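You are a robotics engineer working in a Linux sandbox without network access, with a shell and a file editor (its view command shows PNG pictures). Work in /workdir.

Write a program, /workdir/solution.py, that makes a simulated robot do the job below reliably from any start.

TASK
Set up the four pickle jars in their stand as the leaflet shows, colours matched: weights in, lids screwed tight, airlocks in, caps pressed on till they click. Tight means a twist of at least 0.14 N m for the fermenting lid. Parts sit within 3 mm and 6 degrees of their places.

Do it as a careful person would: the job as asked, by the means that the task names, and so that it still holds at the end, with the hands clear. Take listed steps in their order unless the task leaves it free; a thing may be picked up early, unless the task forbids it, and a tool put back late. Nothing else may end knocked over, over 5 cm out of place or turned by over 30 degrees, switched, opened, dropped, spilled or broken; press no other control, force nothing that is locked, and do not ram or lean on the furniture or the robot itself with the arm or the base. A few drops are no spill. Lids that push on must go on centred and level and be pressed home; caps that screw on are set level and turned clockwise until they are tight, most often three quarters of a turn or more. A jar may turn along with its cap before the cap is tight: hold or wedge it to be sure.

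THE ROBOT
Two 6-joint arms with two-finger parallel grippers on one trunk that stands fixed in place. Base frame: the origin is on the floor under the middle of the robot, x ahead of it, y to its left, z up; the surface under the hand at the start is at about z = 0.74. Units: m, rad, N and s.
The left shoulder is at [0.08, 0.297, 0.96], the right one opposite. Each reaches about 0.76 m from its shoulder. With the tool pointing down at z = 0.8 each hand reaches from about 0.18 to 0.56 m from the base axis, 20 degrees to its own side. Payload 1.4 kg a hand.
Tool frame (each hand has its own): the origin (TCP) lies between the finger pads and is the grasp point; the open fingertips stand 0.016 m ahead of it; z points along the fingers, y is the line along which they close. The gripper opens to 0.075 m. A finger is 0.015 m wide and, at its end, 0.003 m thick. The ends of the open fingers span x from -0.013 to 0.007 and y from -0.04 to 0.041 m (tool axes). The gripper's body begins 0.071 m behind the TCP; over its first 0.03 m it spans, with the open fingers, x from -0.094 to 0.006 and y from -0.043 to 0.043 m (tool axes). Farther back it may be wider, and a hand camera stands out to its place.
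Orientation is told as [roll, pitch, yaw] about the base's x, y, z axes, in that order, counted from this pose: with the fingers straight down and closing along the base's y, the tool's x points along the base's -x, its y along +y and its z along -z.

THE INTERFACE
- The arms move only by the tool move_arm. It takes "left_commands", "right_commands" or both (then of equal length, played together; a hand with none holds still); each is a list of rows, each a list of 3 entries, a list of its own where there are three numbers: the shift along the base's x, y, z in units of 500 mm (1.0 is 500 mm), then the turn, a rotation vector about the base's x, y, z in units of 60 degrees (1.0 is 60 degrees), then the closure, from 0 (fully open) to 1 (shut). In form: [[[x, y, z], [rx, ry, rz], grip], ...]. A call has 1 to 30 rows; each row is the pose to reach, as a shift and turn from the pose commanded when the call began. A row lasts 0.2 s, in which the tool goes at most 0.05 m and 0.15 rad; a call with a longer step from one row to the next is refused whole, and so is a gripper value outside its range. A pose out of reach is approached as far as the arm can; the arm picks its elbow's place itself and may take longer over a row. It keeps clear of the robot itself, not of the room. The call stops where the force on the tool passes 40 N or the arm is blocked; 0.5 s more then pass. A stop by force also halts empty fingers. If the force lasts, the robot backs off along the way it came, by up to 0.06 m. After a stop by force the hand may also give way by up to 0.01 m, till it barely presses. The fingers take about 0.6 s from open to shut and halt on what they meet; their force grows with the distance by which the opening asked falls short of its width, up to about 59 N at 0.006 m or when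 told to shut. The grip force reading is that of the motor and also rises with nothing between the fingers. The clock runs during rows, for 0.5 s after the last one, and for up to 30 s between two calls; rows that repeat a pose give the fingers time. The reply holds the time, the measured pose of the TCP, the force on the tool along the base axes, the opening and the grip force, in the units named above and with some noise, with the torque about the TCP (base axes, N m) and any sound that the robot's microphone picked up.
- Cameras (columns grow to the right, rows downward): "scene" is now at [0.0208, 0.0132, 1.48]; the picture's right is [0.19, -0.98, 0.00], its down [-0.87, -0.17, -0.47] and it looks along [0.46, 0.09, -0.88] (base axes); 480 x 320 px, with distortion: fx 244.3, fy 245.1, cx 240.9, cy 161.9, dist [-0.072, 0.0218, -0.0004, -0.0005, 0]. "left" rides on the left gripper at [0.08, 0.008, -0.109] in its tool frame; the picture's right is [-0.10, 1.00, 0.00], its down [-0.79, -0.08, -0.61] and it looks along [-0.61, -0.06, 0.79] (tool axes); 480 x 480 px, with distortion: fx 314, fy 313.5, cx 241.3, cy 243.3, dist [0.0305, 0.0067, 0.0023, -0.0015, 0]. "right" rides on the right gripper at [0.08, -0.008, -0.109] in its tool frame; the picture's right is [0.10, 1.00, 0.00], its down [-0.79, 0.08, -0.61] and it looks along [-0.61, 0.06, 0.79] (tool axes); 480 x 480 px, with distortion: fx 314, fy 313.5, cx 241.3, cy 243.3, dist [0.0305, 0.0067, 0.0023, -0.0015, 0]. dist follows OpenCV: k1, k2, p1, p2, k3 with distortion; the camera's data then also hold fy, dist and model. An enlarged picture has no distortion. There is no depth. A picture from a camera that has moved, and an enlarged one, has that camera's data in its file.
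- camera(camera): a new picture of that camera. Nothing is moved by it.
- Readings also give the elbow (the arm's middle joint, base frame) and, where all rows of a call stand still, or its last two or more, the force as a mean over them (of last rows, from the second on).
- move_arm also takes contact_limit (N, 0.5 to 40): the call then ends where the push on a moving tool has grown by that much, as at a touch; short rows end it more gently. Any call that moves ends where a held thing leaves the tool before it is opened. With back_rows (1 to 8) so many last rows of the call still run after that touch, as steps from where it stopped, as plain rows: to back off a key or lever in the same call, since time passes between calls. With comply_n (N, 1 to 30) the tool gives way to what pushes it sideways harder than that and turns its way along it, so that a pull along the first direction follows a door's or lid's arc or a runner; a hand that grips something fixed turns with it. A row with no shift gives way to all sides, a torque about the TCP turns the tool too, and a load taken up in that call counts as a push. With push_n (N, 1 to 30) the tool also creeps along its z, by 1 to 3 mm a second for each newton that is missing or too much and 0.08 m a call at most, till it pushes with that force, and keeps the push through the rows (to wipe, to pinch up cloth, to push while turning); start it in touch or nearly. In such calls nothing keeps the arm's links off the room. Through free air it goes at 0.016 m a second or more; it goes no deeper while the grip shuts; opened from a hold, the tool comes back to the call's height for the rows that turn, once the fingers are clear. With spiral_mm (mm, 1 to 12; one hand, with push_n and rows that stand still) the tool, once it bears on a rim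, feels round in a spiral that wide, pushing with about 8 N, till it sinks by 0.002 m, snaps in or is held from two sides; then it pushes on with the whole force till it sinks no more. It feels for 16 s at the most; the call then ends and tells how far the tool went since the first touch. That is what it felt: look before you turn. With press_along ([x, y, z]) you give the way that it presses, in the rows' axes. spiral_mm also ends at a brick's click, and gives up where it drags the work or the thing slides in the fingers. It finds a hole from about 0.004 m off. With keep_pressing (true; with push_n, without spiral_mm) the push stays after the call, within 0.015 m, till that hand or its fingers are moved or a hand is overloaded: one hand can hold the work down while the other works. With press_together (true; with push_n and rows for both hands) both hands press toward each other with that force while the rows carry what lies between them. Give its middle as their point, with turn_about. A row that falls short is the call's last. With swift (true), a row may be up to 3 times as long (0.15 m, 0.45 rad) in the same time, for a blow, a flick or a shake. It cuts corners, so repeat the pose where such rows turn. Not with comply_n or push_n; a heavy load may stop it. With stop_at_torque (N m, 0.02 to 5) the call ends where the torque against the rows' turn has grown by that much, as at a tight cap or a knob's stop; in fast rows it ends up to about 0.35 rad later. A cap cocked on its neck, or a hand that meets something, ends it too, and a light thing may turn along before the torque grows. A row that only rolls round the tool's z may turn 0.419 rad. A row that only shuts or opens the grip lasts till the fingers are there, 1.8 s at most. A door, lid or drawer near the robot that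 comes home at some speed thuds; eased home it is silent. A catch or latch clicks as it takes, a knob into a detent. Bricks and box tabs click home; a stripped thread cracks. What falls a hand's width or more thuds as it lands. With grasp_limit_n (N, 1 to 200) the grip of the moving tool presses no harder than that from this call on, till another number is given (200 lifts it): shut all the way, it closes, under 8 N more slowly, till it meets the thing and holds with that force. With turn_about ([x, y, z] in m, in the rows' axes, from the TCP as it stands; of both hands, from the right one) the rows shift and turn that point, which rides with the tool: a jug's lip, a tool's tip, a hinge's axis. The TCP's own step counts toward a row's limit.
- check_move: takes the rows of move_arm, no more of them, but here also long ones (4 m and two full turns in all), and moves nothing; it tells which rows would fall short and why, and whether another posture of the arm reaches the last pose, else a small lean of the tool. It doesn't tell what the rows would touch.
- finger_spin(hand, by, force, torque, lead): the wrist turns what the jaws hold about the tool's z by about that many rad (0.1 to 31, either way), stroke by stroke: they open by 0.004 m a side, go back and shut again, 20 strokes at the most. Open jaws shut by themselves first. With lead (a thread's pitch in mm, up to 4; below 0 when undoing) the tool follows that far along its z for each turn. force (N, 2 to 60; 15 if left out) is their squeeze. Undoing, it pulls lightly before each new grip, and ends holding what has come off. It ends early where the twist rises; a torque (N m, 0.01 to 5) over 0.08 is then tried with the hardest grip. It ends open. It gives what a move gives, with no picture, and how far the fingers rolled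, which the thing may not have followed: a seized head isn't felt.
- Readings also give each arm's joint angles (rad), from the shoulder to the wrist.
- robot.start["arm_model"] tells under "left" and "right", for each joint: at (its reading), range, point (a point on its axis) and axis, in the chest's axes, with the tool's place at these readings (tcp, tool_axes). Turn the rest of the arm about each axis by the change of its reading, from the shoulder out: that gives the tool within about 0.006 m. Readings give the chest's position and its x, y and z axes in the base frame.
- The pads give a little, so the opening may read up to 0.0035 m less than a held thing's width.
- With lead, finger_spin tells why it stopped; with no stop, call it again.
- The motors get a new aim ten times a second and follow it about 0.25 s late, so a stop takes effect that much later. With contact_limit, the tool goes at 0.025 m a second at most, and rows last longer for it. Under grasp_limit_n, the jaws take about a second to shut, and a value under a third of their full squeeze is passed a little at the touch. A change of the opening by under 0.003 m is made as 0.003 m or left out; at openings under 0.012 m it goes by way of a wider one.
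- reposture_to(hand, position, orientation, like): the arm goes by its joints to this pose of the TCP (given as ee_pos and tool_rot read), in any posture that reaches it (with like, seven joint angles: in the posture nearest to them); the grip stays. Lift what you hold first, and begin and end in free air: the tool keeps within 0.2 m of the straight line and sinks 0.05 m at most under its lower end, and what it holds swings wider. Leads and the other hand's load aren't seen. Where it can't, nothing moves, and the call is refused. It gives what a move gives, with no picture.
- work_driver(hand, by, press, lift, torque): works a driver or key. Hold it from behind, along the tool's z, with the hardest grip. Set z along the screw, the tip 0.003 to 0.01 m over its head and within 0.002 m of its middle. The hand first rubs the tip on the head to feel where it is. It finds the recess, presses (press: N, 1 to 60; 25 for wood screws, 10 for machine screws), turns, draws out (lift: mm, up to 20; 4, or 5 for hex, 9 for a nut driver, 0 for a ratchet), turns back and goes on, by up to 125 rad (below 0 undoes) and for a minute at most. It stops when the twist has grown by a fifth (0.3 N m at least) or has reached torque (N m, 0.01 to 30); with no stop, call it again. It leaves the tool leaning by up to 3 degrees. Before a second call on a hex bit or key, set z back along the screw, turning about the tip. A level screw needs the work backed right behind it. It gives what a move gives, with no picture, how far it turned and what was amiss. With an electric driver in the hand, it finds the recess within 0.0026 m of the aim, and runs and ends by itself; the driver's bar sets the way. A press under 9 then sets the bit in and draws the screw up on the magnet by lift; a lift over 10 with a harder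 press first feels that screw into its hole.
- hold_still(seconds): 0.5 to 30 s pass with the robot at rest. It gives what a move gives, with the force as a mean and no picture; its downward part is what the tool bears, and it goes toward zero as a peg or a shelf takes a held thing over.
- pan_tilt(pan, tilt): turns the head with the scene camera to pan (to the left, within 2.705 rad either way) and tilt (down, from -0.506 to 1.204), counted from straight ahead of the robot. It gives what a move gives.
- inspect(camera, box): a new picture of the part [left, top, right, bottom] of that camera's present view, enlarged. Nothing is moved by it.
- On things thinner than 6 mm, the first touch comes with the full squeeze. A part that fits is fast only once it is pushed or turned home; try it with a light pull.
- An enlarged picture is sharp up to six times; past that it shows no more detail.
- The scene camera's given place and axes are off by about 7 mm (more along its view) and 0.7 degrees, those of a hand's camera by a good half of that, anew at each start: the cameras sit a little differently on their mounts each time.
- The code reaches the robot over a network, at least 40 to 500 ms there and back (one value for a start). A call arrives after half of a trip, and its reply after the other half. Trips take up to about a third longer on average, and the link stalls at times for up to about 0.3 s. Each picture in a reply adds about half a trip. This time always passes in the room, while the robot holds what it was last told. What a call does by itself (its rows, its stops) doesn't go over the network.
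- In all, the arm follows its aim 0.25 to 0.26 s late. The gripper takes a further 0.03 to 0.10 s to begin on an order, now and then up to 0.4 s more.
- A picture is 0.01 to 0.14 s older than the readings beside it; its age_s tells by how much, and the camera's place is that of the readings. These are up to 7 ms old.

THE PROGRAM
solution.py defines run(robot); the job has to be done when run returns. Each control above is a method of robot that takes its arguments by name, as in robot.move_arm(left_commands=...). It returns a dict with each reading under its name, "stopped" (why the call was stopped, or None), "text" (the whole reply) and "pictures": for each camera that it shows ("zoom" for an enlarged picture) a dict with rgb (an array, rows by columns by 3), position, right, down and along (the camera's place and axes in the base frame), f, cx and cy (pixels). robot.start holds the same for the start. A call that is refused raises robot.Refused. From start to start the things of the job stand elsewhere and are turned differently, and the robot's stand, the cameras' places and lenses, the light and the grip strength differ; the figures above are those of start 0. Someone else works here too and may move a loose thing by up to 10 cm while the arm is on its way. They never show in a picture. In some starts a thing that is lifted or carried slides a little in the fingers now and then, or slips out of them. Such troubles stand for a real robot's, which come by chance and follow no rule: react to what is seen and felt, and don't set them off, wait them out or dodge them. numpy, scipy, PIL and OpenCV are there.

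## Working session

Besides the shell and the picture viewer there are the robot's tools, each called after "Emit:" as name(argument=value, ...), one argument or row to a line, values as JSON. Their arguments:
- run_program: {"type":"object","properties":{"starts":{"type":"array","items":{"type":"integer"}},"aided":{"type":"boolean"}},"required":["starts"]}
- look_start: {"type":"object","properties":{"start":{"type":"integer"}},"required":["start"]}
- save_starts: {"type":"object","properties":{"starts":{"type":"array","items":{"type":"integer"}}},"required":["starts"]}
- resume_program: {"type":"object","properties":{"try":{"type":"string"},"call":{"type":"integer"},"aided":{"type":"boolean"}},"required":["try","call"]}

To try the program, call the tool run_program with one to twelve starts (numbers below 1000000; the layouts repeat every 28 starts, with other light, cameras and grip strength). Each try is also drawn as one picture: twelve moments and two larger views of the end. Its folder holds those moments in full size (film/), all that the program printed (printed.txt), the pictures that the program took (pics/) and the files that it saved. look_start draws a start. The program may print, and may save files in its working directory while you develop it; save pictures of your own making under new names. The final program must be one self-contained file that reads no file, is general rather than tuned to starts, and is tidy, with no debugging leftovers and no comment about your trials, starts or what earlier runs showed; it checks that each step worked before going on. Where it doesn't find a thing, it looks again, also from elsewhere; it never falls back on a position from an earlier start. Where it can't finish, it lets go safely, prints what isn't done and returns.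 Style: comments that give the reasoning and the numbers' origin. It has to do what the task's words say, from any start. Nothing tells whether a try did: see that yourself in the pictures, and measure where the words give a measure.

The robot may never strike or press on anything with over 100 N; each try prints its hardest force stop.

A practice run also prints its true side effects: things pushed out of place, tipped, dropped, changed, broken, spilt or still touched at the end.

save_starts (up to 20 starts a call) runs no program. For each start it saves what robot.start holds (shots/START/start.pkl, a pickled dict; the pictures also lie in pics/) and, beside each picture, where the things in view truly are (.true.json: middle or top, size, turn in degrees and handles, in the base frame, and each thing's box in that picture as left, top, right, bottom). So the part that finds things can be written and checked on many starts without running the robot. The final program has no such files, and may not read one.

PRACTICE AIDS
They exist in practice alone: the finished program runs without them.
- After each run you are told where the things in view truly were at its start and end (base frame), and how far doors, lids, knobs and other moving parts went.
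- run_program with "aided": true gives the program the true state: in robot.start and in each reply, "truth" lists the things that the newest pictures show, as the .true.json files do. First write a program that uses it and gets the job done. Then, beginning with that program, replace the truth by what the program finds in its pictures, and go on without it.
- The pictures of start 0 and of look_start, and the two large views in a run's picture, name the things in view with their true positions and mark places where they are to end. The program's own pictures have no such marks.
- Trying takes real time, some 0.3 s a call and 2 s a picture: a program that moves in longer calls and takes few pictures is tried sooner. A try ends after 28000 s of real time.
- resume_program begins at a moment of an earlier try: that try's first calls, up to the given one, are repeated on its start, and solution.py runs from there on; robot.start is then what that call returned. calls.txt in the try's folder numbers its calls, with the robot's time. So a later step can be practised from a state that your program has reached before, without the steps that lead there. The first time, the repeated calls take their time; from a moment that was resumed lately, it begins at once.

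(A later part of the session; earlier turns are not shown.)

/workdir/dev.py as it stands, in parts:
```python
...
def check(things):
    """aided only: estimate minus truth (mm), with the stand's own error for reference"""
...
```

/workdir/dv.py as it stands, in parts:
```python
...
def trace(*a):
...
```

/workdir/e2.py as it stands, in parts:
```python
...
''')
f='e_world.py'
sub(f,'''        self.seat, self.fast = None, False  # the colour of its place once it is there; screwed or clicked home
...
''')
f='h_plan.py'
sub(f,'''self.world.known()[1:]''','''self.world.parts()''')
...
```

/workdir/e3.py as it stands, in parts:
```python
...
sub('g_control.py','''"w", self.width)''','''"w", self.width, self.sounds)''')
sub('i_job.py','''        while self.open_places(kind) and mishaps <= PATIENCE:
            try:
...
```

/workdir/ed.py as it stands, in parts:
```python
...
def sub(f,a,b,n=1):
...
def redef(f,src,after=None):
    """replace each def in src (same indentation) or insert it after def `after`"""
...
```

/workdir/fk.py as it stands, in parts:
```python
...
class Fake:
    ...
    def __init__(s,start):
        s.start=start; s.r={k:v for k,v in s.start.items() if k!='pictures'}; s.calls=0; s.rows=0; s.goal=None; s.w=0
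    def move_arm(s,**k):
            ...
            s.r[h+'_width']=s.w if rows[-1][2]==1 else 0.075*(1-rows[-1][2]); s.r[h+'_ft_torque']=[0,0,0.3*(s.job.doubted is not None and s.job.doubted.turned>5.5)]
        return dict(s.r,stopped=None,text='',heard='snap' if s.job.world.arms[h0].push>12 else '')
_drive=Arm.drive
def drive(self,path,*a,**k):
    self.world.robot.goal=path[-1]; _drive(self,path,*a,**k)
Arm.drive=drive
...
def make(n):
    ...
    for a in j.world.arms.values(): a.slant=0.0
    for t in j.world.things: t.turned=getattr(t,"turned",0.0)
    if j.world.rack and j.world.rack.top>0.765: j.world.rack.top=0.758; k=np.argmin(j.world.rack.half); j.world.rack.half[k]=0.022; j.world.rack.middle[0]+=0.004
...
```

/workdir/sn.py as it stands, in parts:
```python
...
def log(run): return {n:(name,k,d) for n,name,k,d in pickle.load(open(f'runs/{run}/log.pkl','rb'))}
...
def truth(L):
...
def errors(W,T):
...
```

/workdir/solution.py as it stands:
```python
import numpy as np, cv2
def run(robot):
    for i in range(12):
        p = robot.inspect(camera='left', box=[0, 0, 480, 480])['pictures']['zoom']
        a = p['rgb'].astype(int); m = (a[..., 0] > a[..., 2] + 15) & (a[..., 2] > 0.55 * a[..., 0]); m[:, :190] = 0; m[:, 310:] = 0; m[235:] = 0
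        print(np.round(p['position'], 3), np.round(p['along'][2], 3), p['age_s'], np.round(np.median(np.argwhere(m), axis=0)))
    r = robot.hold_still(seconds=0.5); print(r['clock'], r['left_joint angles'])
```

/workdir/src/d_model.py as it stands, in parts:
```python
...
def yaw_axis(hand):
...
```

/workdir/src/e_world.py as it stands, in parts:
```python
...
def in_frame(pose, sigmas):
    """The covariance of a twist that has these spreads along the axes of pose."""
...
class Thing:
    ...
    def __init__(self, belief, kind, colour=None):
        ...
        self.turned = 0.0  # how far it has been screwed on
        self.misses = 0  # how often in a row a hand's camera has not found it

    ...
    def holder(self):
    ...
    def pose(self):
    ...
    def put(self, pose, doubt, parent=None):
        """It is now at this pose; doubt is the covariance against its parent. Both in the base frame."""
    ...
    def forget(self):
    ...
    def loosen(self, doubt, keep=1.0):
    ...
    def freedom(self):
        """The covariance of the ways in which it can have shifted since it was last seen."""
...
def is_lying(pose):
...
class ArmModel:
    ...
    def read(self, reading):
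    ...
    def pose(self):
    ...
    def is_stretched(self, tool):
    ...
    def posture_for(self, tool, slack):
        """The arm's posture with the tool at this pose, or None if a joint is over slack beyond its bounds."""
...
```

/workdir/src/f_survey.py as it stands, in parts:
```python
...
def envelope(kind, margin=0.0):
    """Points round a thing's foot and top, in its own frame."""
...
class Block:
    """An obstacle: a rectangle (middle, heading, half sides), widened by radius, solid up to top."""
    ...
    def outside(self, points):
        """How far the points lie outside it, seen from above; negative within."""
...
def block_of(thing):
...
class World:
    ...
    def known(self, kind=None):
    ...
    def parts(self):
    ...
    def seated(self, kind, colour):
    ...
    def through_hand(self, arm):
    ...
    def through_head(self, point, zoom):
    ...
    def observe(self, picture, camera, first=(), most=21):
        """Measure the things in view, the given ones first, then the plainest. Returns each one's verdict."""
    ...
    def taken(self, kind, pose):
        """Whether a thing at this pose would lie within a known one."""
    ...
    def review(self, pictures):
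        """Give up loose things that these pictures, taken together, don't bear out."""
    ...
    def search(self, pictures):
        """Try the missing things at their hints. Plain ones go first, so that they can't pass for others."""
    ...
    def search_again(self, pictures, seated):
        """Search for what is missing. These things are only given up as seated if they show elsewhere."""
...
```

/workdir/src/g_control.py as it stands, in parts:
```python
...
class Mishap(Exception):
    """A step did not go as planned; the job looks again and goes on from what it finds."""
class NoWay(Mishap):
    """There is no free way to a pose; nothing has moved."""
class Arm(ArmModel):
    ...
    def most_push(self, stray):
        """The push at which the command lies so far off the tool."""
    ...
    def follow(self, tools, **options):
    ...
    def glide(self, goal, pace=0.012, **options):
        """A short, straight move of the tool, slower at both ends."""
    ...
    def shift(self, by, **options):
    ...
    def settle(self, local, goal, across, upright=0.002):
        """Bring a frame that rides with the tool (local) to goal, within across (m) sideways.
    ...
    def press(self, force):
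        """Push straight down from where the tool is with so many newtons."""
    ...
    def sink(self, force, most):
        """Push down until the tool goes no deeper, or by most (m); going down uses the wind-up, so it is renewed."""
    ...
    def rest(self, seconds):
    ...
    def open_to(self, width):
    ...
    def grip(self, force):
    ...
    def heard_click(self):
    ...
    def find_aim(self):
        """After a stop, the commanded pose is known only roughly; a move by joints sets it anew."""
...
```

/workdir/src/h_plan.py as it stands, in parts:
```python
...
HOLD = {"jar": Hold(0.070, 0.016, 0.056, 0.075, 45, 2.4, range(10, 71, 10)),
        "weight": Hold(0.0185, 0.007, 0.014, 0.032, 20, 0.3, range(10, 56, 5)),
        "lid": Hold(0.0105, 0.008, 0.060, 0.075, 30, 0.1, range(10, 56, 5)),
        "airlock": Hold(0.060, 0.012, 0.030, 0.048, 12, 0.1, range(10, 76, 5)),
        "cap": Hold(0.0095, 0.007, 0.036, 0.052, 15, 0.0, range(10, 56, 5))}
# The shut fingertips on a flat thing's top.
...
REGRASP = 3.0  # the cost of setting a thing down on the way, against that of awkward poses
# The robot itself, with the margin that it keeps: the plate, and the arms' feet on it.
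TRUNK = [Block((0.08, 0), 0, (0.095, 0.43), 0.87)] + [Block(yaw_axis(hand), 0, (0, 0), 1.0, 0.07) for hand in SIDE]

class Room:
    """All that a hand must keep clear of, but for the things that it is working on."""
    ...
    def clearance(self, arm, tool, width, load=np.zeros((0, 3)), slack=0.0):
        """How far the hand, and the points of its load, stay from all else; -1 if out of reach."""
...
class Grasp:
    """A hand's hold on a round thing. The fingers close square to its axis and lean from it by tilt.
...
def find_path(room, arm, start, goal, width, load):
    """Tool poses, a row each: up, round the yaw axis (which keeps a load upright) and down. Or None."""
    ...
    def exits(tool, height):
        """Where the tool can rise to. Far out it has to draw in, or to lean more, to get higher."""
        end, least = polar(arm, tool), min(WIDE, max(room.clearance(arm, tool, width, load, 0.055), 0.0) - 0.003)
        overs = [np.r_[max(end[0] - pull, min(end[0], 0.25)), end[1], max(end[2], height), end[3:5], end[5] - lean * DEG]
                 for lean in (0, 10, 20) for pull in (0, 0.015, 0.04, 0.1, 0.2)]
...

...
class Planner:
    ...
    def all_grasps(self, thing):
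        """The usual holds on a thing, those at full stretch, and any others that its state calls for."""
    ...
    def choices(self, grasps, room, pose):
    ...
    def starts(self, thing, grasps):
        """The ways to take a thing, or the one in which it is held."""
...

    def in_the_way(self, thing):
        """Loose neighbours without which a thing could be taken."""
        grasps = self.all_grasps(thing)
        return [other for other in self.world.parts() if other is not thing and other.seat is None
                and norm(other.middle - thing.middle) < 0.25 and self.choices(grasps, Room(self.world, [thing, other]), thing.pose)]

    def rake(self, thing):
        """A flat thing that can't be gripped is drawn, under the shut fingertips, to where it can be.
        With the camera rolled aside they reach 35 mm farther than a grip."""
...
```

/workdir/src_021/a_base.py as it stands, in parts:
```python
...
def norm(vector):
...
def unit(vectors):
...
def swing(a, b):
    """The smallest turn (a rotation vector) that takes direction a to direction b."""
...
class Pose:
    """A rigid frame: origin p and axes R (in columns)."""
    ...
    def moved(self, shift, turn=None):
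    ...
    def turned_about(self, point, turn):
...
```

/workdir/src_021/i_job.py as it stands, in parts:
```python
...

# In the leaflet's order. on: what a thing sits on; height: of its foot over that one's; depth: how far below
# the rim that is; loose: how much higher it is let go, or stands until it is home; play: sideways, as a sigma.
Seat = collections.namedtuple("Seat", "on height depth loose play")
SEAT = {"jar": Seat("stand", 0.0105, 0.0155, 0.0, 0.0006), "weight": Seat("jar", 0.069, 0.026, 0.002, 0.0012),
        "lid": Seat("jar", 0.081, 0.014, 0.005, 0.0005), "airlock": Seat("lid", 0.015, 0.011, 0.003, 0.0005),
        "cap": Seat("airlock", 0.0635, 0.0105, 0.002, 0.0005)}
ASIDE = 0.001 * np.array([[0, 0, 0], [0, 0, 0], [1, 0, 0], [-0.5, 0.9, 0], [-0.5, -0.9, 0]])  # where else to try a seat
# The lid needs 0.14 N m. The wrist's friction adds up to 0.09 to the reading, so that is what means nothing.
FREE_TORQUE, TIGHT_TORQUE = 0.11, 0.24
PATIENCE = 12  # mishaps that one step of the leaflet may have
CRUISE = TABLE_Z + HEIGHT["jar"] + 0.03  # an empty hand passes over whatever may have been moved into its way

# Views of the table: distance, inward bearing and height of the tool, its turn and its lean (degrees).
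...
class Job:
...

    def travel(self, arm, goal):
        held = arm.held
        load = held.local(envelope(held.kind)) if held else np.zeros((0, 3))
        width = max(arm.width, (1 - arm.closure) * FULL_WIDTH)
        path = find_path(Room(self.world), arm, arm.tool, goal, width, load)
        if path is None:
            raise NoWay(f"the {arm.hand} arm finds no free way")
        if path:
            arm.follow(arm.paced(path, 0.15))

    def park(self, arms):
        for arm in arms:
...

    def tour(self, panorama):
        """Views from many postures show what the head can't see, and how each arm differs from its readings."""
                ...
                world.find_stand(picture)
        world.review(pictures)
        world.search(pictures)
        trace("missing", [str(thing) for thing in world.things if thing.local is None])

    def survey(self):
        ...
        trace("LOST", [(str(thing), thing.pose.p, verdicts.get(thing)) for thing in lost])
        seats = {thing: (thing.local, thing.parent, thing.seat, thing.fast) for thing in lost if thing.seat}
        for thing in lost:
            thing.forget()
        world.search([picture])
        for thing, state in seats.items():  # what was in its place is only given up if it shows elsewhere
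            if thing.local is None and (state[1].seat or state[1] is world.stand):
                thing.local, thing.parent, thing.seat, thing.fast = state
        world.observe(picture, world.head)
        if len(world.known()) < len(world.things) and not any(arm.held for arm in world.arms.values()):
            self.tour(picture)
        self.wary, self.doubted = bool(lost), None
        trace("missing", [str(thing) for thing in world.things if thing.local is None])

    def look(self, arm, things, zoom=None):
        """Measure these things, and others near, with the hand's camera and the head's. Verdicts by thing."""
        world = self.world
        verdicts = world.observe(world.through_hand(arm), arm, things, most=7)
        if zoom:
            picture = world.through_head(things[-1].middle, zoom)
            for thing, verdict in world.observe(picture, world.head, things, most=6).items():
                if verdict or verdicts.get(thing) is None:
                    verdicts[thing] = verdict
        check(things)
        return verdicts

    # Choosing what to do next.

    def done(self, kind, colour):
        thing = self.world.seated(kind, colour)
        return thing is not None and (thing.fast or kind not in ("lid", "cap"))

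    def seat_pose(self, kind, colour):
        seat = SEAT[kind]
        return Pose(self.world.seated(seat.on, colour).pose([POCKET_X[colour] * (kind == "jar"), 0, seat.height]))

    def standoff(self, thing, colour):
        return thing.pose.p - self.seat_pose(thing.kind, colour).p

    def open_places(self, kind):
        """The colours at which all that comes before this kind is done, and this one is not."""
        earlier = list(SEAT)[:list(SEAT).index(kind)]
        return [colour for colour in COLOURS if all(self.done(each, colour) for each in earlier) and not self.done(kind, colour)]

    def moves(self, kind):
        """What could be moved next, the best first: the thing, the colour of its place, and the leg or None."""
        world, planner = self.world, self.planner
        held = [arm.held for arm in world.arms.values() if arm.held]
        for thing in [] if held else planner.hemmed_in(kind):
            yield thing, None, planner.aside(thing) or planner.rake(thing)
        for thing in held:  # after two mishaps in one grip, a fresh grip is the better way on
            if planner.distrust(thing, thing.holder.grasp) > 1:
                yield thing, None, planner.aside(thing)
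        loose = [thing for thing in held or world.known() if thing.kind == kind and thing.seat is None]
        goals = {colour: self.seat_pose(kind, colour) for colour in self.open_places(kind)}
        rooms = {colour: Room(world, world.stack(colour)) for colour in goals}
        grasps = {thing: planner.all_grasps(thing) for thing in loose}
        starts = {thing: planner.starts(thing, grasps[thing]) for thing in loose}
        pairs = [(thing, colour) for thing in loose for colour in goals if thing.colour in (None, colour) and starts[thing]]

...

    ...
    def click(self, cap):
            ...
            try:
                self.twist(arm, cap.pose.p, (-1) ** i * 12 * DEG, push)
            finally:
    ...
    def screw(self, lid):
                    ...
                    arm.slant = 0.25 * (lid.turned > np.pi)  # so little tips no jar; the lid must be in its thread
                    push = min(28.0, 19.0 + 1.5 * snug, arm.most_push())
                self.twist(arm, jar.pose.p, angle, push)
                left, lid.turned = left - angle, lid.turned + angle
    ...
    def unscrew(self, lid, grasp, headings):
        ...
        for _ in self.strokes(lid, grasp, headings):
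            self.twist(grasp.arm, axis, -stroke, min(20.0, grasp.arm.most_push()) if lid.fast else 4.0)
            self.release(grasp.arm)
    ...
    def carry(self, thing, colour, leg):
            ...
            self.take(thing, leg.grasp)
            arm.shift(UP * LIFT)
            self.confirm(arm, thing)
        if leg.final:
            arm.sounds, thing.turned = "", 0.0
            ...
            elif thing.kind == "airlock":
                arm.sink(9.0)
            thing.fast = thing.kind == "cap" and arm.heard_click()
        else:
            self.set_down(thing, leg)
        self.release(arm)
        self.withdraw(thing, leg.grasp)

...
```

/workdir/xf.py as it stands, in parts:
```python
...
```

```bash
cd /workdir && cat > /tmp/a.py <<'E'
from ed import *
f='i_job.py'
sub(f,'''# In the leaflet's order. on: what a thing sits on; height: of its foot over that one's; depth: how far below
# the rim that is; loose: how much higher it is let go, or stands until it is home; play: sideways, as a sigma.
Seat = collections.namedtuple("Seat", "on height depth loose play")
SEAT = {"jar": Seat("stand", 0.0105, 0.0155, 0.0, 0.0006), "weight": Seat("jar", 0.069, 0.026, 0.002, 0.0012),
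        "lid": Seat("jar", 0.081, 0.014, 0.005, 0.0005), "airlock": Seat("lid", 0.015, 0.011, 0.003, 0.0005),
        "cap": Seat("airlock", 0.0635, 0.0105, 0.002, 0.0005)}
ASIDE = 0.001 * np.array([[0, 0, 0], [0, 0, 0], [1, 0, 0], [-0.5, 0.9, 0], [-0.5, -0.9, 0]])  # where else to try a seat
''','''# In the leaflet's order. on: what a thing sits on; height: of its foot over that one's; depth: how far below
# the rim that is; loose: how much higher it is let go, or stands until it is home; within: below that it
# counts as in; play: sideways, as a sigma.
Seat = collections.namedtuple("Seat", "on height depth loose within play")
SEAT = {"jar": Seat("stand", 0.0105, 0.0155, 0.0, 0.006, 0.0006),
        "weight": Seat("jar", 0.069, 0.026, 0.002, 0.012, 0.0012),
        "lid": Seat("jar", 0.081, 0.014, 0.005, 0.008, 0.0005),
        "airlock": Seat("lid", 0.015, 0.011, 0.003, 0.005, 0.0005),
        "cap": Seat("airlock", 0.0635, 0.0105, 0.002, 0.004, 0.0005)}
# Where a seat is tried, one after the other: along the fingers' lean, and across it, where pictures tell more.
ASIDE = 0.001 * np.array([[0, 0], [0, 0], [-1.8, 0], [1.8, 0], [0, 1.5], [0, -1.5]])
''')
redef(f,'''
    def travel(self, arm, goal):
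        held = arm.held
        load = held.local(envelope(held.kind)) if held else np.zeros((0, 3))
        width = max(arm.width, (1 - arm.closure) * FULL_WIDTH)
        path = find_path(Room(self.world), arm, arm.tool, goal, width, load)
        if path is None:
            raise NoWay(f"the {arm.hand} arm finds no free way")
        if path:
            arm.follow(path)
''')
sub(f,'def tour(self, panorama):','def tour(self, panorama, doubts=()):')
sub(f,'''        world.review(pictures)
        world.search(pictures)
''','''        world.review(pictures)
        world.search_again(pictures, doubts)
''')
sub(f,'''        seats = {thing: (thing.local, thing.parent, thing.seat, thing.fast) for thing in lost if thing.seat}
        for thing in lost:
            thing.forget()
        world.search([picture])
        for thing, state in seats.items():  # what was in its place is only given up if it shows elsewhere
            if thing.local is None and (state[1].seat or state[1] is world.stand):
                thing.local, thing.parent, thing.seat, thing.fast = state
        world.observe(picture, world.head)
        if len(world.known()) < len(world.things) and not any(arm.held for arm in world.arms.values()):
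            self.tour(picture)
''','''        for thing in lost:
            if not thing.seat:
                thing.forget()
        world.search_again([picture], lost)
        world.observe(picture, world.head)
        doubts = [thing for thing in lost if thing.seat and thing.misses > 1]
        if (doubts or len(world.known()) < len(world.things)) and not any(arm.held for arm in world.arms.values()):
            self.tour(picture, doubts)
''')
redef(f,'''
    def look(self, arm, things, zoom=None):
        """Measure these things, and others near, with the hand's camera and the head's. Verdicts by thing."""
        world = self.world
        verdicts = world.observe(world.through_hand(arm), arm, things, most=7)
        if zoom:
            picture = world.through_head(things[-1].middle, zoom)
            for thing, verdict in world.observe(picture, world.head, things, most=6).items():
                if verdict or verdicts.get(thing) is None:
                    verdicts[thing] = verdict
        for thing, verdict in verdicts.items():
            thing.misses = 0 if verdict else thing.misses + (verdict is False)
        check(things)
        return verdicts

    def touch(self, thing, grasp, tool):
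        """Set the shut fingertips on a thing's top."""
        arm = grasp.arm
        arm.sounds = ""
        self.approach(thing, grasp, tool.moved(UP * 0.006))
        arm.point = grasp.point
        arm.shift(-UP * 0.006, free=False)
        arm.sink(5.0, 0.006)

    def approach(self, thing, grasp, tool):
        """Bring the open fingers round a thing, as tool is to it now; it may be moved meanwhile."""
        arm, planned, rise = grasp.arm, thing.pose, grasp.rise(thing.pose)
        self.park(other for other in self.world.arms.values() if other is not arm)
        arm.closure = 1 - grasp.hold.opening / FULL_WIDTH

        def at(height):
            if is_lying(planned):
                return (thing.pose @ planned.inv() @ tool).moved(UP * height)
            return tool.moved(thing.pose.p - planned.p + UP * height)

        high = next((height for height in np.linspace(max(rise, CRUISE - tool.p[2]), rise, 6)
                     if arm.posture_for(at(height), 0.0) is not None and not arm.is_stretched(at(height))), rise)
        self.travel(arm, at(high))
        for other, verdict in self.confirm(arm, thing, 3).items():
            if verdict is False and self.wary and other.seat is None and norm(other.middle - thing.middle) < 0.2:
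                raise Mishap(f"the {other} is not where it was")
        if high > rise + 0.03:
            arm.glide(at(rise), 0.02)
            self.confirm(arm, thing, proof=False)
        arm.glide(at(rise))
        arm.glide(at(0.0))
        self.confirm(arm, thing, proof=False)
        arm.settle(Pose(), at(0.0), 0.0015)

    def confirm(self, arm, thing, zoom=None, proof=True):
        """See that a thing is where it should be. Without proof it is enough that nothing speaks against that."""
        verdicts = self.look(arm, [thing], zoom)
        if not verdicts.get(thing):
            arm.rest(3.0)  # a stretched arm may swing for so long
            verdicts = self.look(arm, [thing], 5)
        if verdicts.get(thing) is False or (proof and not verdicts.get(thing)):
            raise Mishap(f"the {thing} is not where it should be")
        return verdicts

    def check_hold(self, arm, others=(), zoom=None):
        """Measure how the held thing sits in the fingers; if it doesn't show there, it has slid farther."""
        thing = arm.held
        if arm.width < EMPTY:
            raise Mishap(f"the {thing} has slipped out of the fingers")
        verdicts = self.look(arm, [*others, thing], zoom)
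        if verdicts.get(thing) is False:
            thing.loosen(4 * thing.freedom())
            verdicts = self.look(arm, [*others, thing], zoom)
        return verdicts

    def take(self, thing, grasp):
        arm, hold = grasp.arm, grasp.hold
        arm.grip(hold.force)
        if abs(arm.width - hold.width) > 0.005:
            raise Mishap(f"the grip on the {thing} is {arm.width * 1000:.0f} mm wide")
        local = arm.tool.inv() @ thing.pose  # the pads centre it, and set its axis square to their travel
        local = Pose(local.p, rot(swing(local.z, local.z * [1, 0, 1])) @ local.R)
        local.p[1] = 0.0
        thing.put(arm.tool @ local, in_frame(arm.tool, [0.001, 0.0003, 0.001, 0.4 * DEG, DEG, 0.4 * DEG]), arm)
        arm.held, arm.grasp, arm.load, arm.point = thing, grasp, hold.load, local(UP * HEIGHT[thing.kind] / 2)

    def set_down(self, thing, leg):
        arm = thing.holder
        self.travel(arm, self.tool_for(thing, leg.pose, leg.put).moved(UP * 0.03))
        self.check_hold(arm, zoom=3)
        arm.glide(self.tool_for(thing, leg.pose, leg.put), 0.006, free=False)
        arm.press(2.0)

    def sight(self, thing, colour, zoom):
        """Measure the held thing against what it goes into."""
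        below, stand = self.world.seated(SEAT[thing.kind].on, colour), self.world.stand
        verdicts = self.check_hold(thing.holder, dict.fromkeys([stand, below]), zoom)
        if verdicts.get(thing) is False or abs(thing.holder.width - HOLD[thing.kind].width) > 0.005:
            raise Mishap(f"the {thing} is badly held")
        if not verdicts.get(below) and not verdicts.get(stand):
            raise Mishap(f"the {below} is not where it was")

    def insert(self, thing, colour, leg):
        """Lower the held thing into its seat. If it stays on the rim, lift it, measure anew and try again."""
        arm, seat, lean = thing.holder, SEAT[thing.kind], leg.put.z * [1, 1, 0]

        def over(gap, aside=0.0):
            tool = self.tool_for(thing, self.seat_pose(thing.kind, colour), leg.put)
            if arm.posture_for(tool, 0.08) is None:
                raise Mishap(f"the {thing} sits too far askew in the fingers")
            return tool.moved(UP * gap + aside)

        self.travel(arm, over(seat.depth + 0.03))
        self.sight(thing, colour, 4)
        for along, across in ASIDE:
            # Leaning fingers come down about a millimetre beyond their aim, as the wrist lags.
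            aside = along * unit(lean) + across * leg.put.R[:, 1] - 0.001 * lean
            arm.glide(over(seat.depth + 0.008))
            self.sight(thing, colour, 6)
            arm.settle(thing.local, over(seat.depth + 0.003, aside) @ thing.local, 0.0005)
            check([thing])
            arm.glide(over(seat.loose, aside), 0.004, free=False)
            trace("REP down", thing, round(leg.grasp.tilt / DEG), (self.standoff(thing, colour) * 1e3).round(1))
            height = self.standoff(thing, colour)[2]
            if thing.kind != "weight" and height < seat.depth - 0.001:
                arm.sink(4.0, height)
            trace("REP sunk", thing, (self.standoff(thing, colour) * 1e3).round(1))
            if thing.kind in ("airlock", "cap") and not arm.heard_click():  # these may slide in the fingers instead
                arm.press(0.0)
                thing.loosen(thing.freedom())
                self.sight(thing, colour, 6)
                trace("REP seen", thing, (self.standoff(thing, colour) * 1e3).round(1), round(np.arccos(thing.pose.z[2]) / DEG, 1))
            if self.standoff(thing, colour)[2] < seat.within or arm.heard_click():
                thing.seat = colour
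                return
            arm.press(0.0)
            thing.loosen(thing.freedom())
        raise Mishap(f"the {thing} does not go in")

    def twist(self, arm, axis, angle, push, stray):
        """Turn the tool clockwise about an upright axis, while its push down goes to so many newtons."""
        level, middle = arm.tool, arm.tool(arm.point)
        if arm.held:
            middle = arm.held.pose.p
            level = level.turned_about(middle, swing(arm.held.pose.z, UP))
        level = level.moved((axis - middle) * [1, 1, 0])
        pushes = arm.pushes(push, stray, int(np.ceil(abs(angle) / (4.5 * DEG))))
        turns = np.linspace(0, -angle, len(pushes) + 1)[1:]
        arm.follow([level.turned_about(axis, UP * turn) for turn in turns], push=pushes, free=False)

    def get_clear(self):
        """After a mishap: let go of what is seated, and lift the hands."""
        for arm in self.world.arms.values():
            thing = arm.held
            if thing:
                arm.rest(1.5)  # time for the fingers to shut, if they are empty
            if thing and arm.width < EMPTY:
                arm.held, arm.load = None, 0.0
                thing.forget()
            elif thing and thing.seat:
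                self.release(arm)
            if not arm.held and arm.closure == 1 and arm.width > EMPTY:
                arm.open_to(arm.width + 0.012)  # only a little, since the fingers may be within a jar
            top = max([CRUISE] + [block_of(other).top + 0.03 for other in self.world.known()
                                  if other.holder is None and block_of(other).outside(arm.tool.p) < 0.02])
            if arm.tool.p[2] < top:
                arm.shift(UP * (top - arm.tool.p[2]), free=arm.aim_known)
            arm.find_aim()
''',after='confirm')
sub(f,'self.twist(arm, cap.pose.p, (-1) ** i * 12 * DEG, push)','self.twist(arm, cap.pose.p, (-1) ** i * 12 * DEG, push, STILL_STRAY)')
sub(f,'min(28.0, 19.0 + 1.5 * snug, arm.most_push())','min(28.0, 19.0 + 1.5 * snug, arm.most_push(TURNING_STRAY))')
sub(f,'self.twist(arm, jar.pose.p, angle, push)','self.twist(arm, jar.pose.p, angle, push, TURNING_STRAY)')
sub(f,'self.twist(grasp.arm, axis, -stroke, min(20.0, grasp.arm.most_push()) if lid.fast else 4.0)','self.twist(grasp.arm, axis, -stroke, 20.0 if lid.fast else 4.0, TURNING_STRAY)')
sub(f,'''            arm.shift(UP * LIFT)
            self.confirm(arm, thing)
''','''            arm.shift(UP * LIFT)
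            self.check_hold(arm)
''')
sub(f,'arm.sink(9.0)','arm.sink(9.0, self.standoff(thing, colour)[2] + 0.001)')
sub(f,'PATIENCE = 12','EMPTY = 0.004  # the opening of fingers that have shut on nothing\nPATIENCE = 12')
sub('e_world.py',"how often in a row a hand's camera has not found it","how often in a row a close look has not found it")
E
python3 - < /tmp/a.py; grep -n "    def " src/i_job.py | awk '{print $3}' | cut -d'(' -f1 | tr '\n' ' '; sed -i 's/for t in j.world.things: t.turned=getattr(t,"turned",0.0)/for t in j.world.things: t.turned=getattr(t,"turned",0.0); t.misses=0/' fk.py; python3 mk.py xf.py && timeout 550 python3 fk.py 021_start119 021_start123 021_start139 021_start135
```

```text
__init__ troubles travel park begin tour survey look done seat_pose standoff open_places moves ends urgency touch rake approach at confirm check_hold take release assume_seated withdraw tool_for set_down sight insert over centre twist click strokes screw unscrew step carry recover get_clear stage finish undone 021_start119 lL45* jR10 jL20 jR30 jL30 wL25 wL10 wL-20* wL10 !! no weight is found that can be brought to its place [array([0.183, 0.198])] lR15 sR10 lL20 sL10 lL10 sL10 aL10 aL10 aL30 cR15 sR15 cL10 sL15 cR25 sL15 | 385 3242 37s
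021_start123 jL20 jR20 jL50 jL60 wR20 wL20 wL20 wL50 lR20 sR10 lL25 sL10 lR30 sL25 lL35 sR15 aL20 aR20 aL30 aL45 cR20 sR25 cL20 sL25 cR25 sR30 cR30 sL30 | 481 4104 32s
021_start139 lR40* jR20 jR30 jR40 jL40 wR20 wL25 wL35 wL50 lR15 sR10 lR15 sR10 lR20 sR20 lL25 sL30 aL30 aL40 aL55 aL70* aR20 cR20 sR20 cR20 sR25 cR30 sR30 cR35 sL35 | 493 3965 38s
021_start135 jR20 jL30 jL50 jL50 wR15 wL20 wL25 wL45 lR20 sR10 lL25 sL15 lR30 sL25 lL35 sR20 aL20 aR30 aL40 aL90* aL60 cR20 sR25 cR25 sR30 cR35 sL35 !! the cap has not clicked [array([ 0.612, -0.21 ])] | 474 3952 40s
```

```bash
cd /workdir && python3 - <<'E'
s=open('fk.py').read()
s=s.replace("s.job.world.arms[h0].push>12","s.maxpush>12").replace("self.world.robot.goal=path[-1];","self.world.robot.goal=path[-1]; self.world.robot.maxpush=np.max(k.get('push',0));").replace("s.goal=None; s.w=0","s.goal=None; s.w=0; s.maxpush=0")
open('fk.py','w').write(s)
E
python3 - <<'E'
from sn import *
run='021_start119'
k=min(pickle.load(open(f'runs/{run}/states.pkl','rb'))); j=state(run,k); W=j.world; L=log(run)
T=truth(L)
print([(t['name'],t['centre']) for t in T if 'weight' in t['name']])
for t in W.known('weight'): print(t.pose.p)
for h,a in W.arms.items(): print(h,'base',(a.base(yaw_axis(h))-yaw_axis(h)).round(4),(a.errors[3:12]/DEG).round(1))
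t=min(W.known('weight'),key=lambda t:t.pose.p[0]); arm=W.arms['left']; room=Room(W,[t])
print([(str(o),o.pose.p[:2].round(3)) for o in W.parts() if norm(o.pose.p-t.pose.p)<0.15])
off=t.pose.p-yaw_axis('left'); away=np.arctan2(off[1],off[0]); print(away/DEG,norm(off[:2]))
for h in SIDE:
  arm=W.arms[h]; off=t.pose.p-yaw_axis(h); away=np.arctan2(off[1],off[0])
  for tilt in (-30,-20,-10,0,10,20,30,40):
    g=Grasp(arm,'weight',tilt*DEG,HOLD['weight']); out=[]
    for turn in np.arange(-180,180,15):
        tool=g.tool(t.pose,away+turn*DEG); c=room.clearance(arm,tool,0.032,slack=0.05)
        if c>-0.012: out.append((int(turn),round(c*1e3),round(room.clearance(arm,tool.moved(UP*g.rise(t.pose)),0.032,slack=0.05)*1e3)))
    print(h,tilt,out)
E
```

```text
[('pickling weight', [0.194, 0.19, 0.751]), ('pickling weight', [0.24, 0.422, 0.751]), ('pickling weight', [0.436, 0.403, 0.751]), ('pickling weight', [0.228, 0.354, 0.751]), ('pickling weight', [0.279, 0.332, 0.752]), ('pickling weight', [0.439, 0.404, 0.779]), ('pickling weight', [0.422, -0.103, 0.882]), ('pickling weight', [0.421, -0.102, 0.862]), ('pickling weight', [0.283, 0.332, 0.78]), ('pickling weight', [0.436, 0.168, 0.885]), ('pickling weight', [0.436, 0.164, 0.864]), ('pickling weight', [0.243, 0.424, 0.779]), ('pickling weight', [0.43, 0.078, 0.886]), ('pickling weight', [0.43, 0.078, 0.862])]
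[0.1828 0.1977 0.74  ]
[0.2137 0.3616 0.74  ]
[0.4214 0.4163 0.74  ]
[0.2245 0.4302 0.74  ]
left base [-0.0043  0.0021  0.0001] [ 0.1 -0.5  0.3 -0.6 -0.2 -0.1  1.7  0.8 -2.8]
right base [ 0.0236  0.0103 -0.0077] [ 0.9 -1.3  0.6  1.2 -0.4  0.6  4.8  2.7 -2.1]
[('weight', array([0.183, 0.198])), ('green lid', array([0.265, 0.186]))]
-39.80487751583404 0.15979378207085057
left -30 [(0, -11, -11), (15, -7, -7), (30, -3, -3), (45, -2, -2), (60, -6, -6), (75, -10, -10)]
left -20 [(15, -7, -7), (30, -2, -2), (45, -1, -1), (60, -5, -5)]
left -10 [(30, -2, -2), (45, 0, 0), (60, -8, -8)]
left 0 [(30, -8, -8), (45, -3, -3)]
left 10 []
left 20 []
left 30 []
left 40 []
right -30 [(-105, -8, -8), (-90, -4, -4)]
right -20 [(-105, -8, -8), (-90, -4, -4)]
right -10 [(-90, -3, -3), (-75, 1, 1)]
right 0 [(-75, 1, 1)]
right 10 []
right 20 []
right 30 []
right 40 []
```

```bash
cd /workdir && ls runs/021_start119/ | grep -v "^p0\|^p1" ; ls runs/021_start119/film | head -20; python3 - <<'E'
import cv2,glob
f=sorted(glob.glob('/workdir/runs/021_start119/film/*'))
im=cv2.imread(f[0]); print(im.shape)
E
```

```text
calls.txt
film
film.png
log.pkl
pics
printed.txt
records.pkl
solution.py
states.pkl
trace.txt
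00_0s.png
01_48s.png
02_111s.png
03_163s.png
04_230s.png
05_329s.png
06_506s.png
07_704s.png
08_868s.png
09_1021s.png
10_1255s.png
11_1403s.png
(400, 640, 3)
```

View /workdir/runs/021_start119/film/01_48s.png

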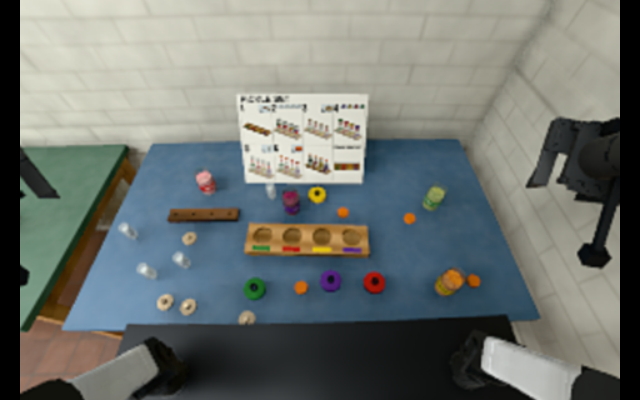

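```bash
cd /workdir && cat > /tmp/a.py <<'E'
from ed import *
sub('h_plan.py','''# The robot itself, with the margin that it keeps: the plate, and the arms' feet on it.
TRUNK = [Block((0.08, 0), 0, (0.095, 0.43), 0.87)]''','''# The robot itself, as the head sees it: the plate, and the arms' feet on it.
TRUNK = [Block((0.08, 0), 0, (0.085, 0.43), 0.87)]''')
sub('h_plan.py','np.r_[max(end[0] - pull, min(end[0], 0.25)), end[1]','np.r_[end[0] + np.clip(0.25 - end[0], -pull, pull), end[1]')
sub('h_plan.py','Far out it has to draw in, or to lean more, to get higher."""','Far out it has to draw in or to lean more; close by, to move out."""')
E
python3 - < /tmp/a.py; python3 mk.py xf.py; timeout 570 python3 fk.py 021_start119 2 18 19 24 7
```

```text
021_start119 lL45* jR10 jL20 jR30 jL30 wL10 wL10 wL-10* wL15 wL-10* wR35 lL15 sL10 lL25 sL10 lL25 sR10 lL10 sL10 aL10 aL15 aL20 aL45 cR15 sR15 cL15 sL15 cR10 sR20 cR20 sL15 | 498 4162 41s
2 jR40 jL40 jL50 wR20 wL25 wR30 lL25 sL25 lL40 sR30 wL20* wR10* aL15* aL10* aR10* aL10* aL10* aL10* aL10* aL10* aL10* aL10* aL10* aL10* aL10* aL10* aL25 aR35 cR35 sR35 cR45 sL30 | 467 3686 83s
18 jR10 jL30 jR20 jL30 wL15 wL10 wR20 wL20 lR15 sL10 lR-20* lR20 sL10 aL15 aL20 cR15 sL20 cR25 sL15 | 314 2787 31s
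19 jL20 jR10 jR30 jL40 wL15 wR20 wL15 lL15 sL10 lR25 sL10 aL15 aL40 cR25 sL25 cR40 sL20 | 281 2403 26s
24 jR10 jR20 jL20 jL40 wL15 wR30 wR40 wL55 lR15 sL10 lL25 sL10 aL15 aL20 cL40 sL20 | 264 2220 28s
7 jR10 jL30 jL30 jR40 wL15 wL10 wL-10* wL15 wL-20* wL25 lL20 sL10 lL10 sL10 aL15 aL15 cR25 sL20 | 284 2380 30s
```

```bash
cd /workdir && cat > /tmp/a.py <<'E'
from ed import *
sub('i_job.py','''        loose = [thing for thing in held or world.known() if thing.kind == kind and thing.seat is None]
        goals = {colour: self.seat_pose(kind, colour) for colour in self.open_places(kind)}
''','''        goals = {colour: self.seat_pose(kind, colour) for colour in self.open_places(kind)}
        loose = [thing for thing in held or world.known(kind)
                 if thing.kind == kind and thing.seat is None and thing.colour in (None, *goals)]
''')
sub('i_job.py','''            self.set_down(thing, leg)
''','''            self.set_down(thing, leg)
            thing.set_aside = True
''')
sub('e_world.py','''        self.misses = 0 ''','''        self.set_aside = False  # whether it has been carried to a free place
        self.misses = 0 ''')
redef('h_plan.py','''
    def in_the_way(self, thing):
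        """Neighbours, still where they were found, without which a thing could be taken."""
        grasps = self.all_grasps(thing)
        return [other for other in self.world.parts() if other is not thing and not other.seat and not other.set_aside
                and norm(other.middle - thing.middle) < 0.25
                and self.choices(grasps, Room(self.world, [thing, other]), thing.pose)]
''')
E
python3 - < /tmp/a.py; sed -i 's/t.misses=0/t.misses=0; t.set_aside=False/' fk.py
cat > xg.py <<'E'
def main(robot):
    job = Job(robot); job.begin(); P = job.planner
    for kind in ("airlock", "cap"):
        best = None
        for thing in job.world.known(kind):
            st = P.starts(thing, P.grasps(kind))
            for g, (c, tool) in st.items():
                if best is None or c < best[0]: best = (c, thing, g, tool)
        c, thing, g, tool = best
        job.approach(thing, g, tool)
        out = []
        for f in (12, 20, 30, 45, 200):
            g.arm.closure = 1.0
            r = robot.move_arm(**{g.arm.hand + "_commands": [[[0, 0, 0], [0, 0, 0], 1.0]] * 8}, grasp_limit_n=f); job.world.read(r)
            out.append((f, r[g.arm.hand + "_width"], r[g.arm.hand + "_gripper_force"], r.get("heard")))
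        print(kind, out)
        g.arm.open_to(HOLD[kind].width + 0.02)
        job.withdraw(thing, g)
    job.park(job.world.arms.values())
E
python3 mk.py xg.py
```

```text
(no output)
```

Emit:
run_program(
  starts=[113,117],
)

```text
start 113: the program ran to its end; ended at 144 s after 70 calls; force stops 0; side effects: none; picture: runs/025_start113/film.png
truly, at the start (base frame, m): pickle stand middle [0.527, -0.023, 0.753], turned -90.0 degrees; pickling weight middle [0.331, 0.046, 0.751], turned -9.0 degrees; airlock middle [0.704, 0.434, 0.777], turned 89.0 degrees; fermenting radish jar middle [0.431, 0.289, 0.787], turned -85.0 degrees; pickling weight middle [0.511, 0.494, 0.751], turned 21.0 degrees; airlock middle [0.653, 0.055, 0.777], turned 59.0 degrees; fermenting carrot jar middle [0.489, -0.298, 0.787], turned -74.0 degrees; pickling weight middle [0.494, 0.412, 0.751], turned 170.0 degrees; airlock middle [0.512, 0.301, 0.777], turned 39.0 degrees; fermenting beetroot jar middle [0.677, 0.137, 0.787], turned 79.0 degrees; pickling weight middle [0.322, 0.264, 0.751], turned -93.0 degrees; airlock middle [0.56, 0.236, 0.777], turned -117.0 degrees; fermenting lid middle [0.674, -0.078, 0.753], turned 22.0 degrees; airlock cap middle [0.4, 0.014, 0.746], turned -39.0 degrees; fermenting lid middle [0.372, -0.244, 0.753], turned -87.0 degrees; airlock cap middle [0.359, -0.346, 0.746], turned -107.0 degrees
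truly, at the end (base frame, m): pickle stand middle [0.527, -0.023, 0.753], turned -90.0 degrees; fermenting cabbage jar middle [0.39, -0.499, 0.787], turned 27.0 degrees; pickling weight middle [0.331, 0.046, 0.751], turned -9.0 degrees; airlock middle [0.704, 0.434, 0.777], turned 89.0 degrees; fermenting radish jar middle [0.431, 0.289, 0.787], turned -85.0 degrees; pickling weight middle [0.511, 0.494, 0.751], turned 21.0 degrees; airlock middle [0.653, 0.055, 0.777], turned 59.0 degrees; fermenting carrot jar middle [0.489, -0.298, 0.787], turned -74.0 degrees; pickling weight middle [0.494, 0.412, 0.751], turned 170.0 degrees; airlock middle [0.513, 0.301, 0.777], turned 38.0 degrees; fermenting beetroot jar middle [0.677, 0.137, 0.787], turned 79.0 degrees; pickling weight middle [0.322, 0.264, 0.751], turned -93.0 degrees; airlock middle [0.56, 0.236, 0.777], turned -117.0 degrees; fermenting lid middle [0.674, -0.078, 0.753], turned 22.0 degrees; airlock cap middle [0.4, 0.014, 0.746], turned -39.0 degrees; fermenting lid middle [0.372, -0.244, 0.753], turned -87.0 degrees
airlock [(12, 0.0292, 10.6, None), (20, 0.029, 17.0, None), (30, 0.0288, 27.3, None), (45, 0.0288, 44.7, None), (200, 0.0288, 55.5, None)]
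cap [(12, 0.0349, 15.5, None), (20, 0.0349, 16.5, None), (30, 0.0347, 26.3, None), (45, 0.0346, 44.0, None), (200, 0.0346, 56.2, None)]

start 117: the program ran to its end; ended at 154 s after 71 calls; force stops 0; side effects: none; picture: runs/025_start117/film.png
truly, at the start (base frame, m): pickle stand middle [0.469, 0.09, 0.753], turned -90.0 degrees; fermenting cabbage jar middle [0.576, -0.004, 0.787], turned -72.0 degrees; pickling weight middle [0.292, 0.207, 0.751], turned 3.0 degrees; airlock middle [0.468, 0.313, 0.777], turned 21.0 degrees; fermenting radish jar middle [0.427, 0.471, 0.787], turned 85.0 degrees; pickling weight middle [0.639, 0.365, 0.751], turned -72.0 degrees; airlock middle [0.411, 0.364, 0.777], turned -178.0 degrees; fermenting carrot jar middle [0.604, -0.197, 0.787], turned 140.0 degrees; pickling weight middle [0.384, 0.298, 0.751], turned -91.0 degrees; airlock middle [0.388, 0.189, 0.777], turned -169.0 degrees; fermenting beetroot jar middle [0.285, 0.312, 0.787], turned 78.0 degrees; pickling weight middle [0.335, 0.57, 0.751], turned 98.0 degrees; airlock middle [0.404, 0.543, 0.777], turned 78.0 degrees; fermenting lid middle [0.24, -0.004, 0.753], turned 18.0 degrees; airlock cap middle [0.602, 0.157, 0.746], turned -101.0 degrees; fermenting lid middle [0.41, -0.155, 0.753], turned -117.0 degrees
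truly, at the end (base frame, m): pickle stand middle [0.469, 0.09, 0.753], turned -90.0 degrees; fermenting cabbage jar middle [0.576, -0.004, 0.787], turned -72.0 degrees; pickling weight middle [0.292, 0.207, 0.751], turned 3.0 degrees; airlock middle [0.468, 0.313, 0.777], turned 21.0 degrees; fermenting radish jar middle [0.427, 0.471, 0.787], turned 85.0 degrees; pickling weight middle [0.639, 0.365, 0.751], turned -72.0 degrees; airlock middle [0.411, 0.364, 0.777], turned -178.0 degrees; fermenting carrot jar middle [0.604, -0.197, 0.787], turned 140.0 degrees; pickling weight middle [0.384, 0.298, 0.751], turned -91.0 degrees; airlock middle [0.388, 0.187, 0.777], turned -168.0 degrees; fermenting beetroot jar middle [0.285, 0.312, 0.787], turned 78.0 degrees; pickling weight middle [0.335, 0.57, 0.751], turned 98.0 degrees; airlock middle [0.404, 0.543, 0.777], turned 78.0 degrees; fermenting lid middle [0.24, -0.004, 0.753], turned 18.0 degrees; airlock cap middle [0.602, 0.157, 0.746], turned -101.0 degrees; fermenting lid middle [0.41, -0.155, 0.753], turned -117.0 degrees
airlock [(12, 0.029, 10.2, None), (20, 0.029, 16.1, None), (30, 0.0287, 31.1, None), (45, 0.0287, 42.5, None), (200, 0.0287, 52.8, None)]
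cap [(12, 0.035, 15.7, None), (20, 0.035, 15.6, None), (30, 0.0347, 31.5, None), (45, 0.0347, 41.4, None), (200, 0.0347, 52.6, None)]
```

```bash
cd /workdir && sed -i 's/"weight": Hold(0.0185, 0.007, 0.014, 0.032, 20,/"weight": Hold(0.0185, 0.007, 0.014, 0.032, 30,/; s/"airlock": Hold(0.060, 0.012, 0.030, 0.048, 12,/"airlock": Hold(0.060, 0.012, 0.030, 0.048, 30,/; s/"cap": Hold(0.0095, 0.007, 0.036, 0.052, 15,/"cap": Hold(0.0095, 0.007, 0.036, 0.052, 30,/' src/h_plan.py && grep -n "Hold(0" src/h_plan.py && python3 mk.py xf.py && rm -rf src_026 && cp -r src src_026
```

```text
10:HOLD = {"jar": Hold(0.070, 0.016, 0.056, 0.075, 45, 2.4, range(10, 71, 10)),
11:        "weight": Hold(0.0185, 0.007, 0.014, 0.032, 30, 0.3, range(10, 56, 5)),
12:        "lid": Hold(0.0105, 0.008, 0.060, 0.075, 30, 0.1, range(10, 56, 5)),
13:        "airlock": Hold(0.060, 0.012, 0.030, 0.048, 30, 0.1, range(10, 76, 5)),
14:        "cap": Hold(0.0095, 0.007, 0.036, 0.052, 30, 0.0, range(10, 56, 5))}
```

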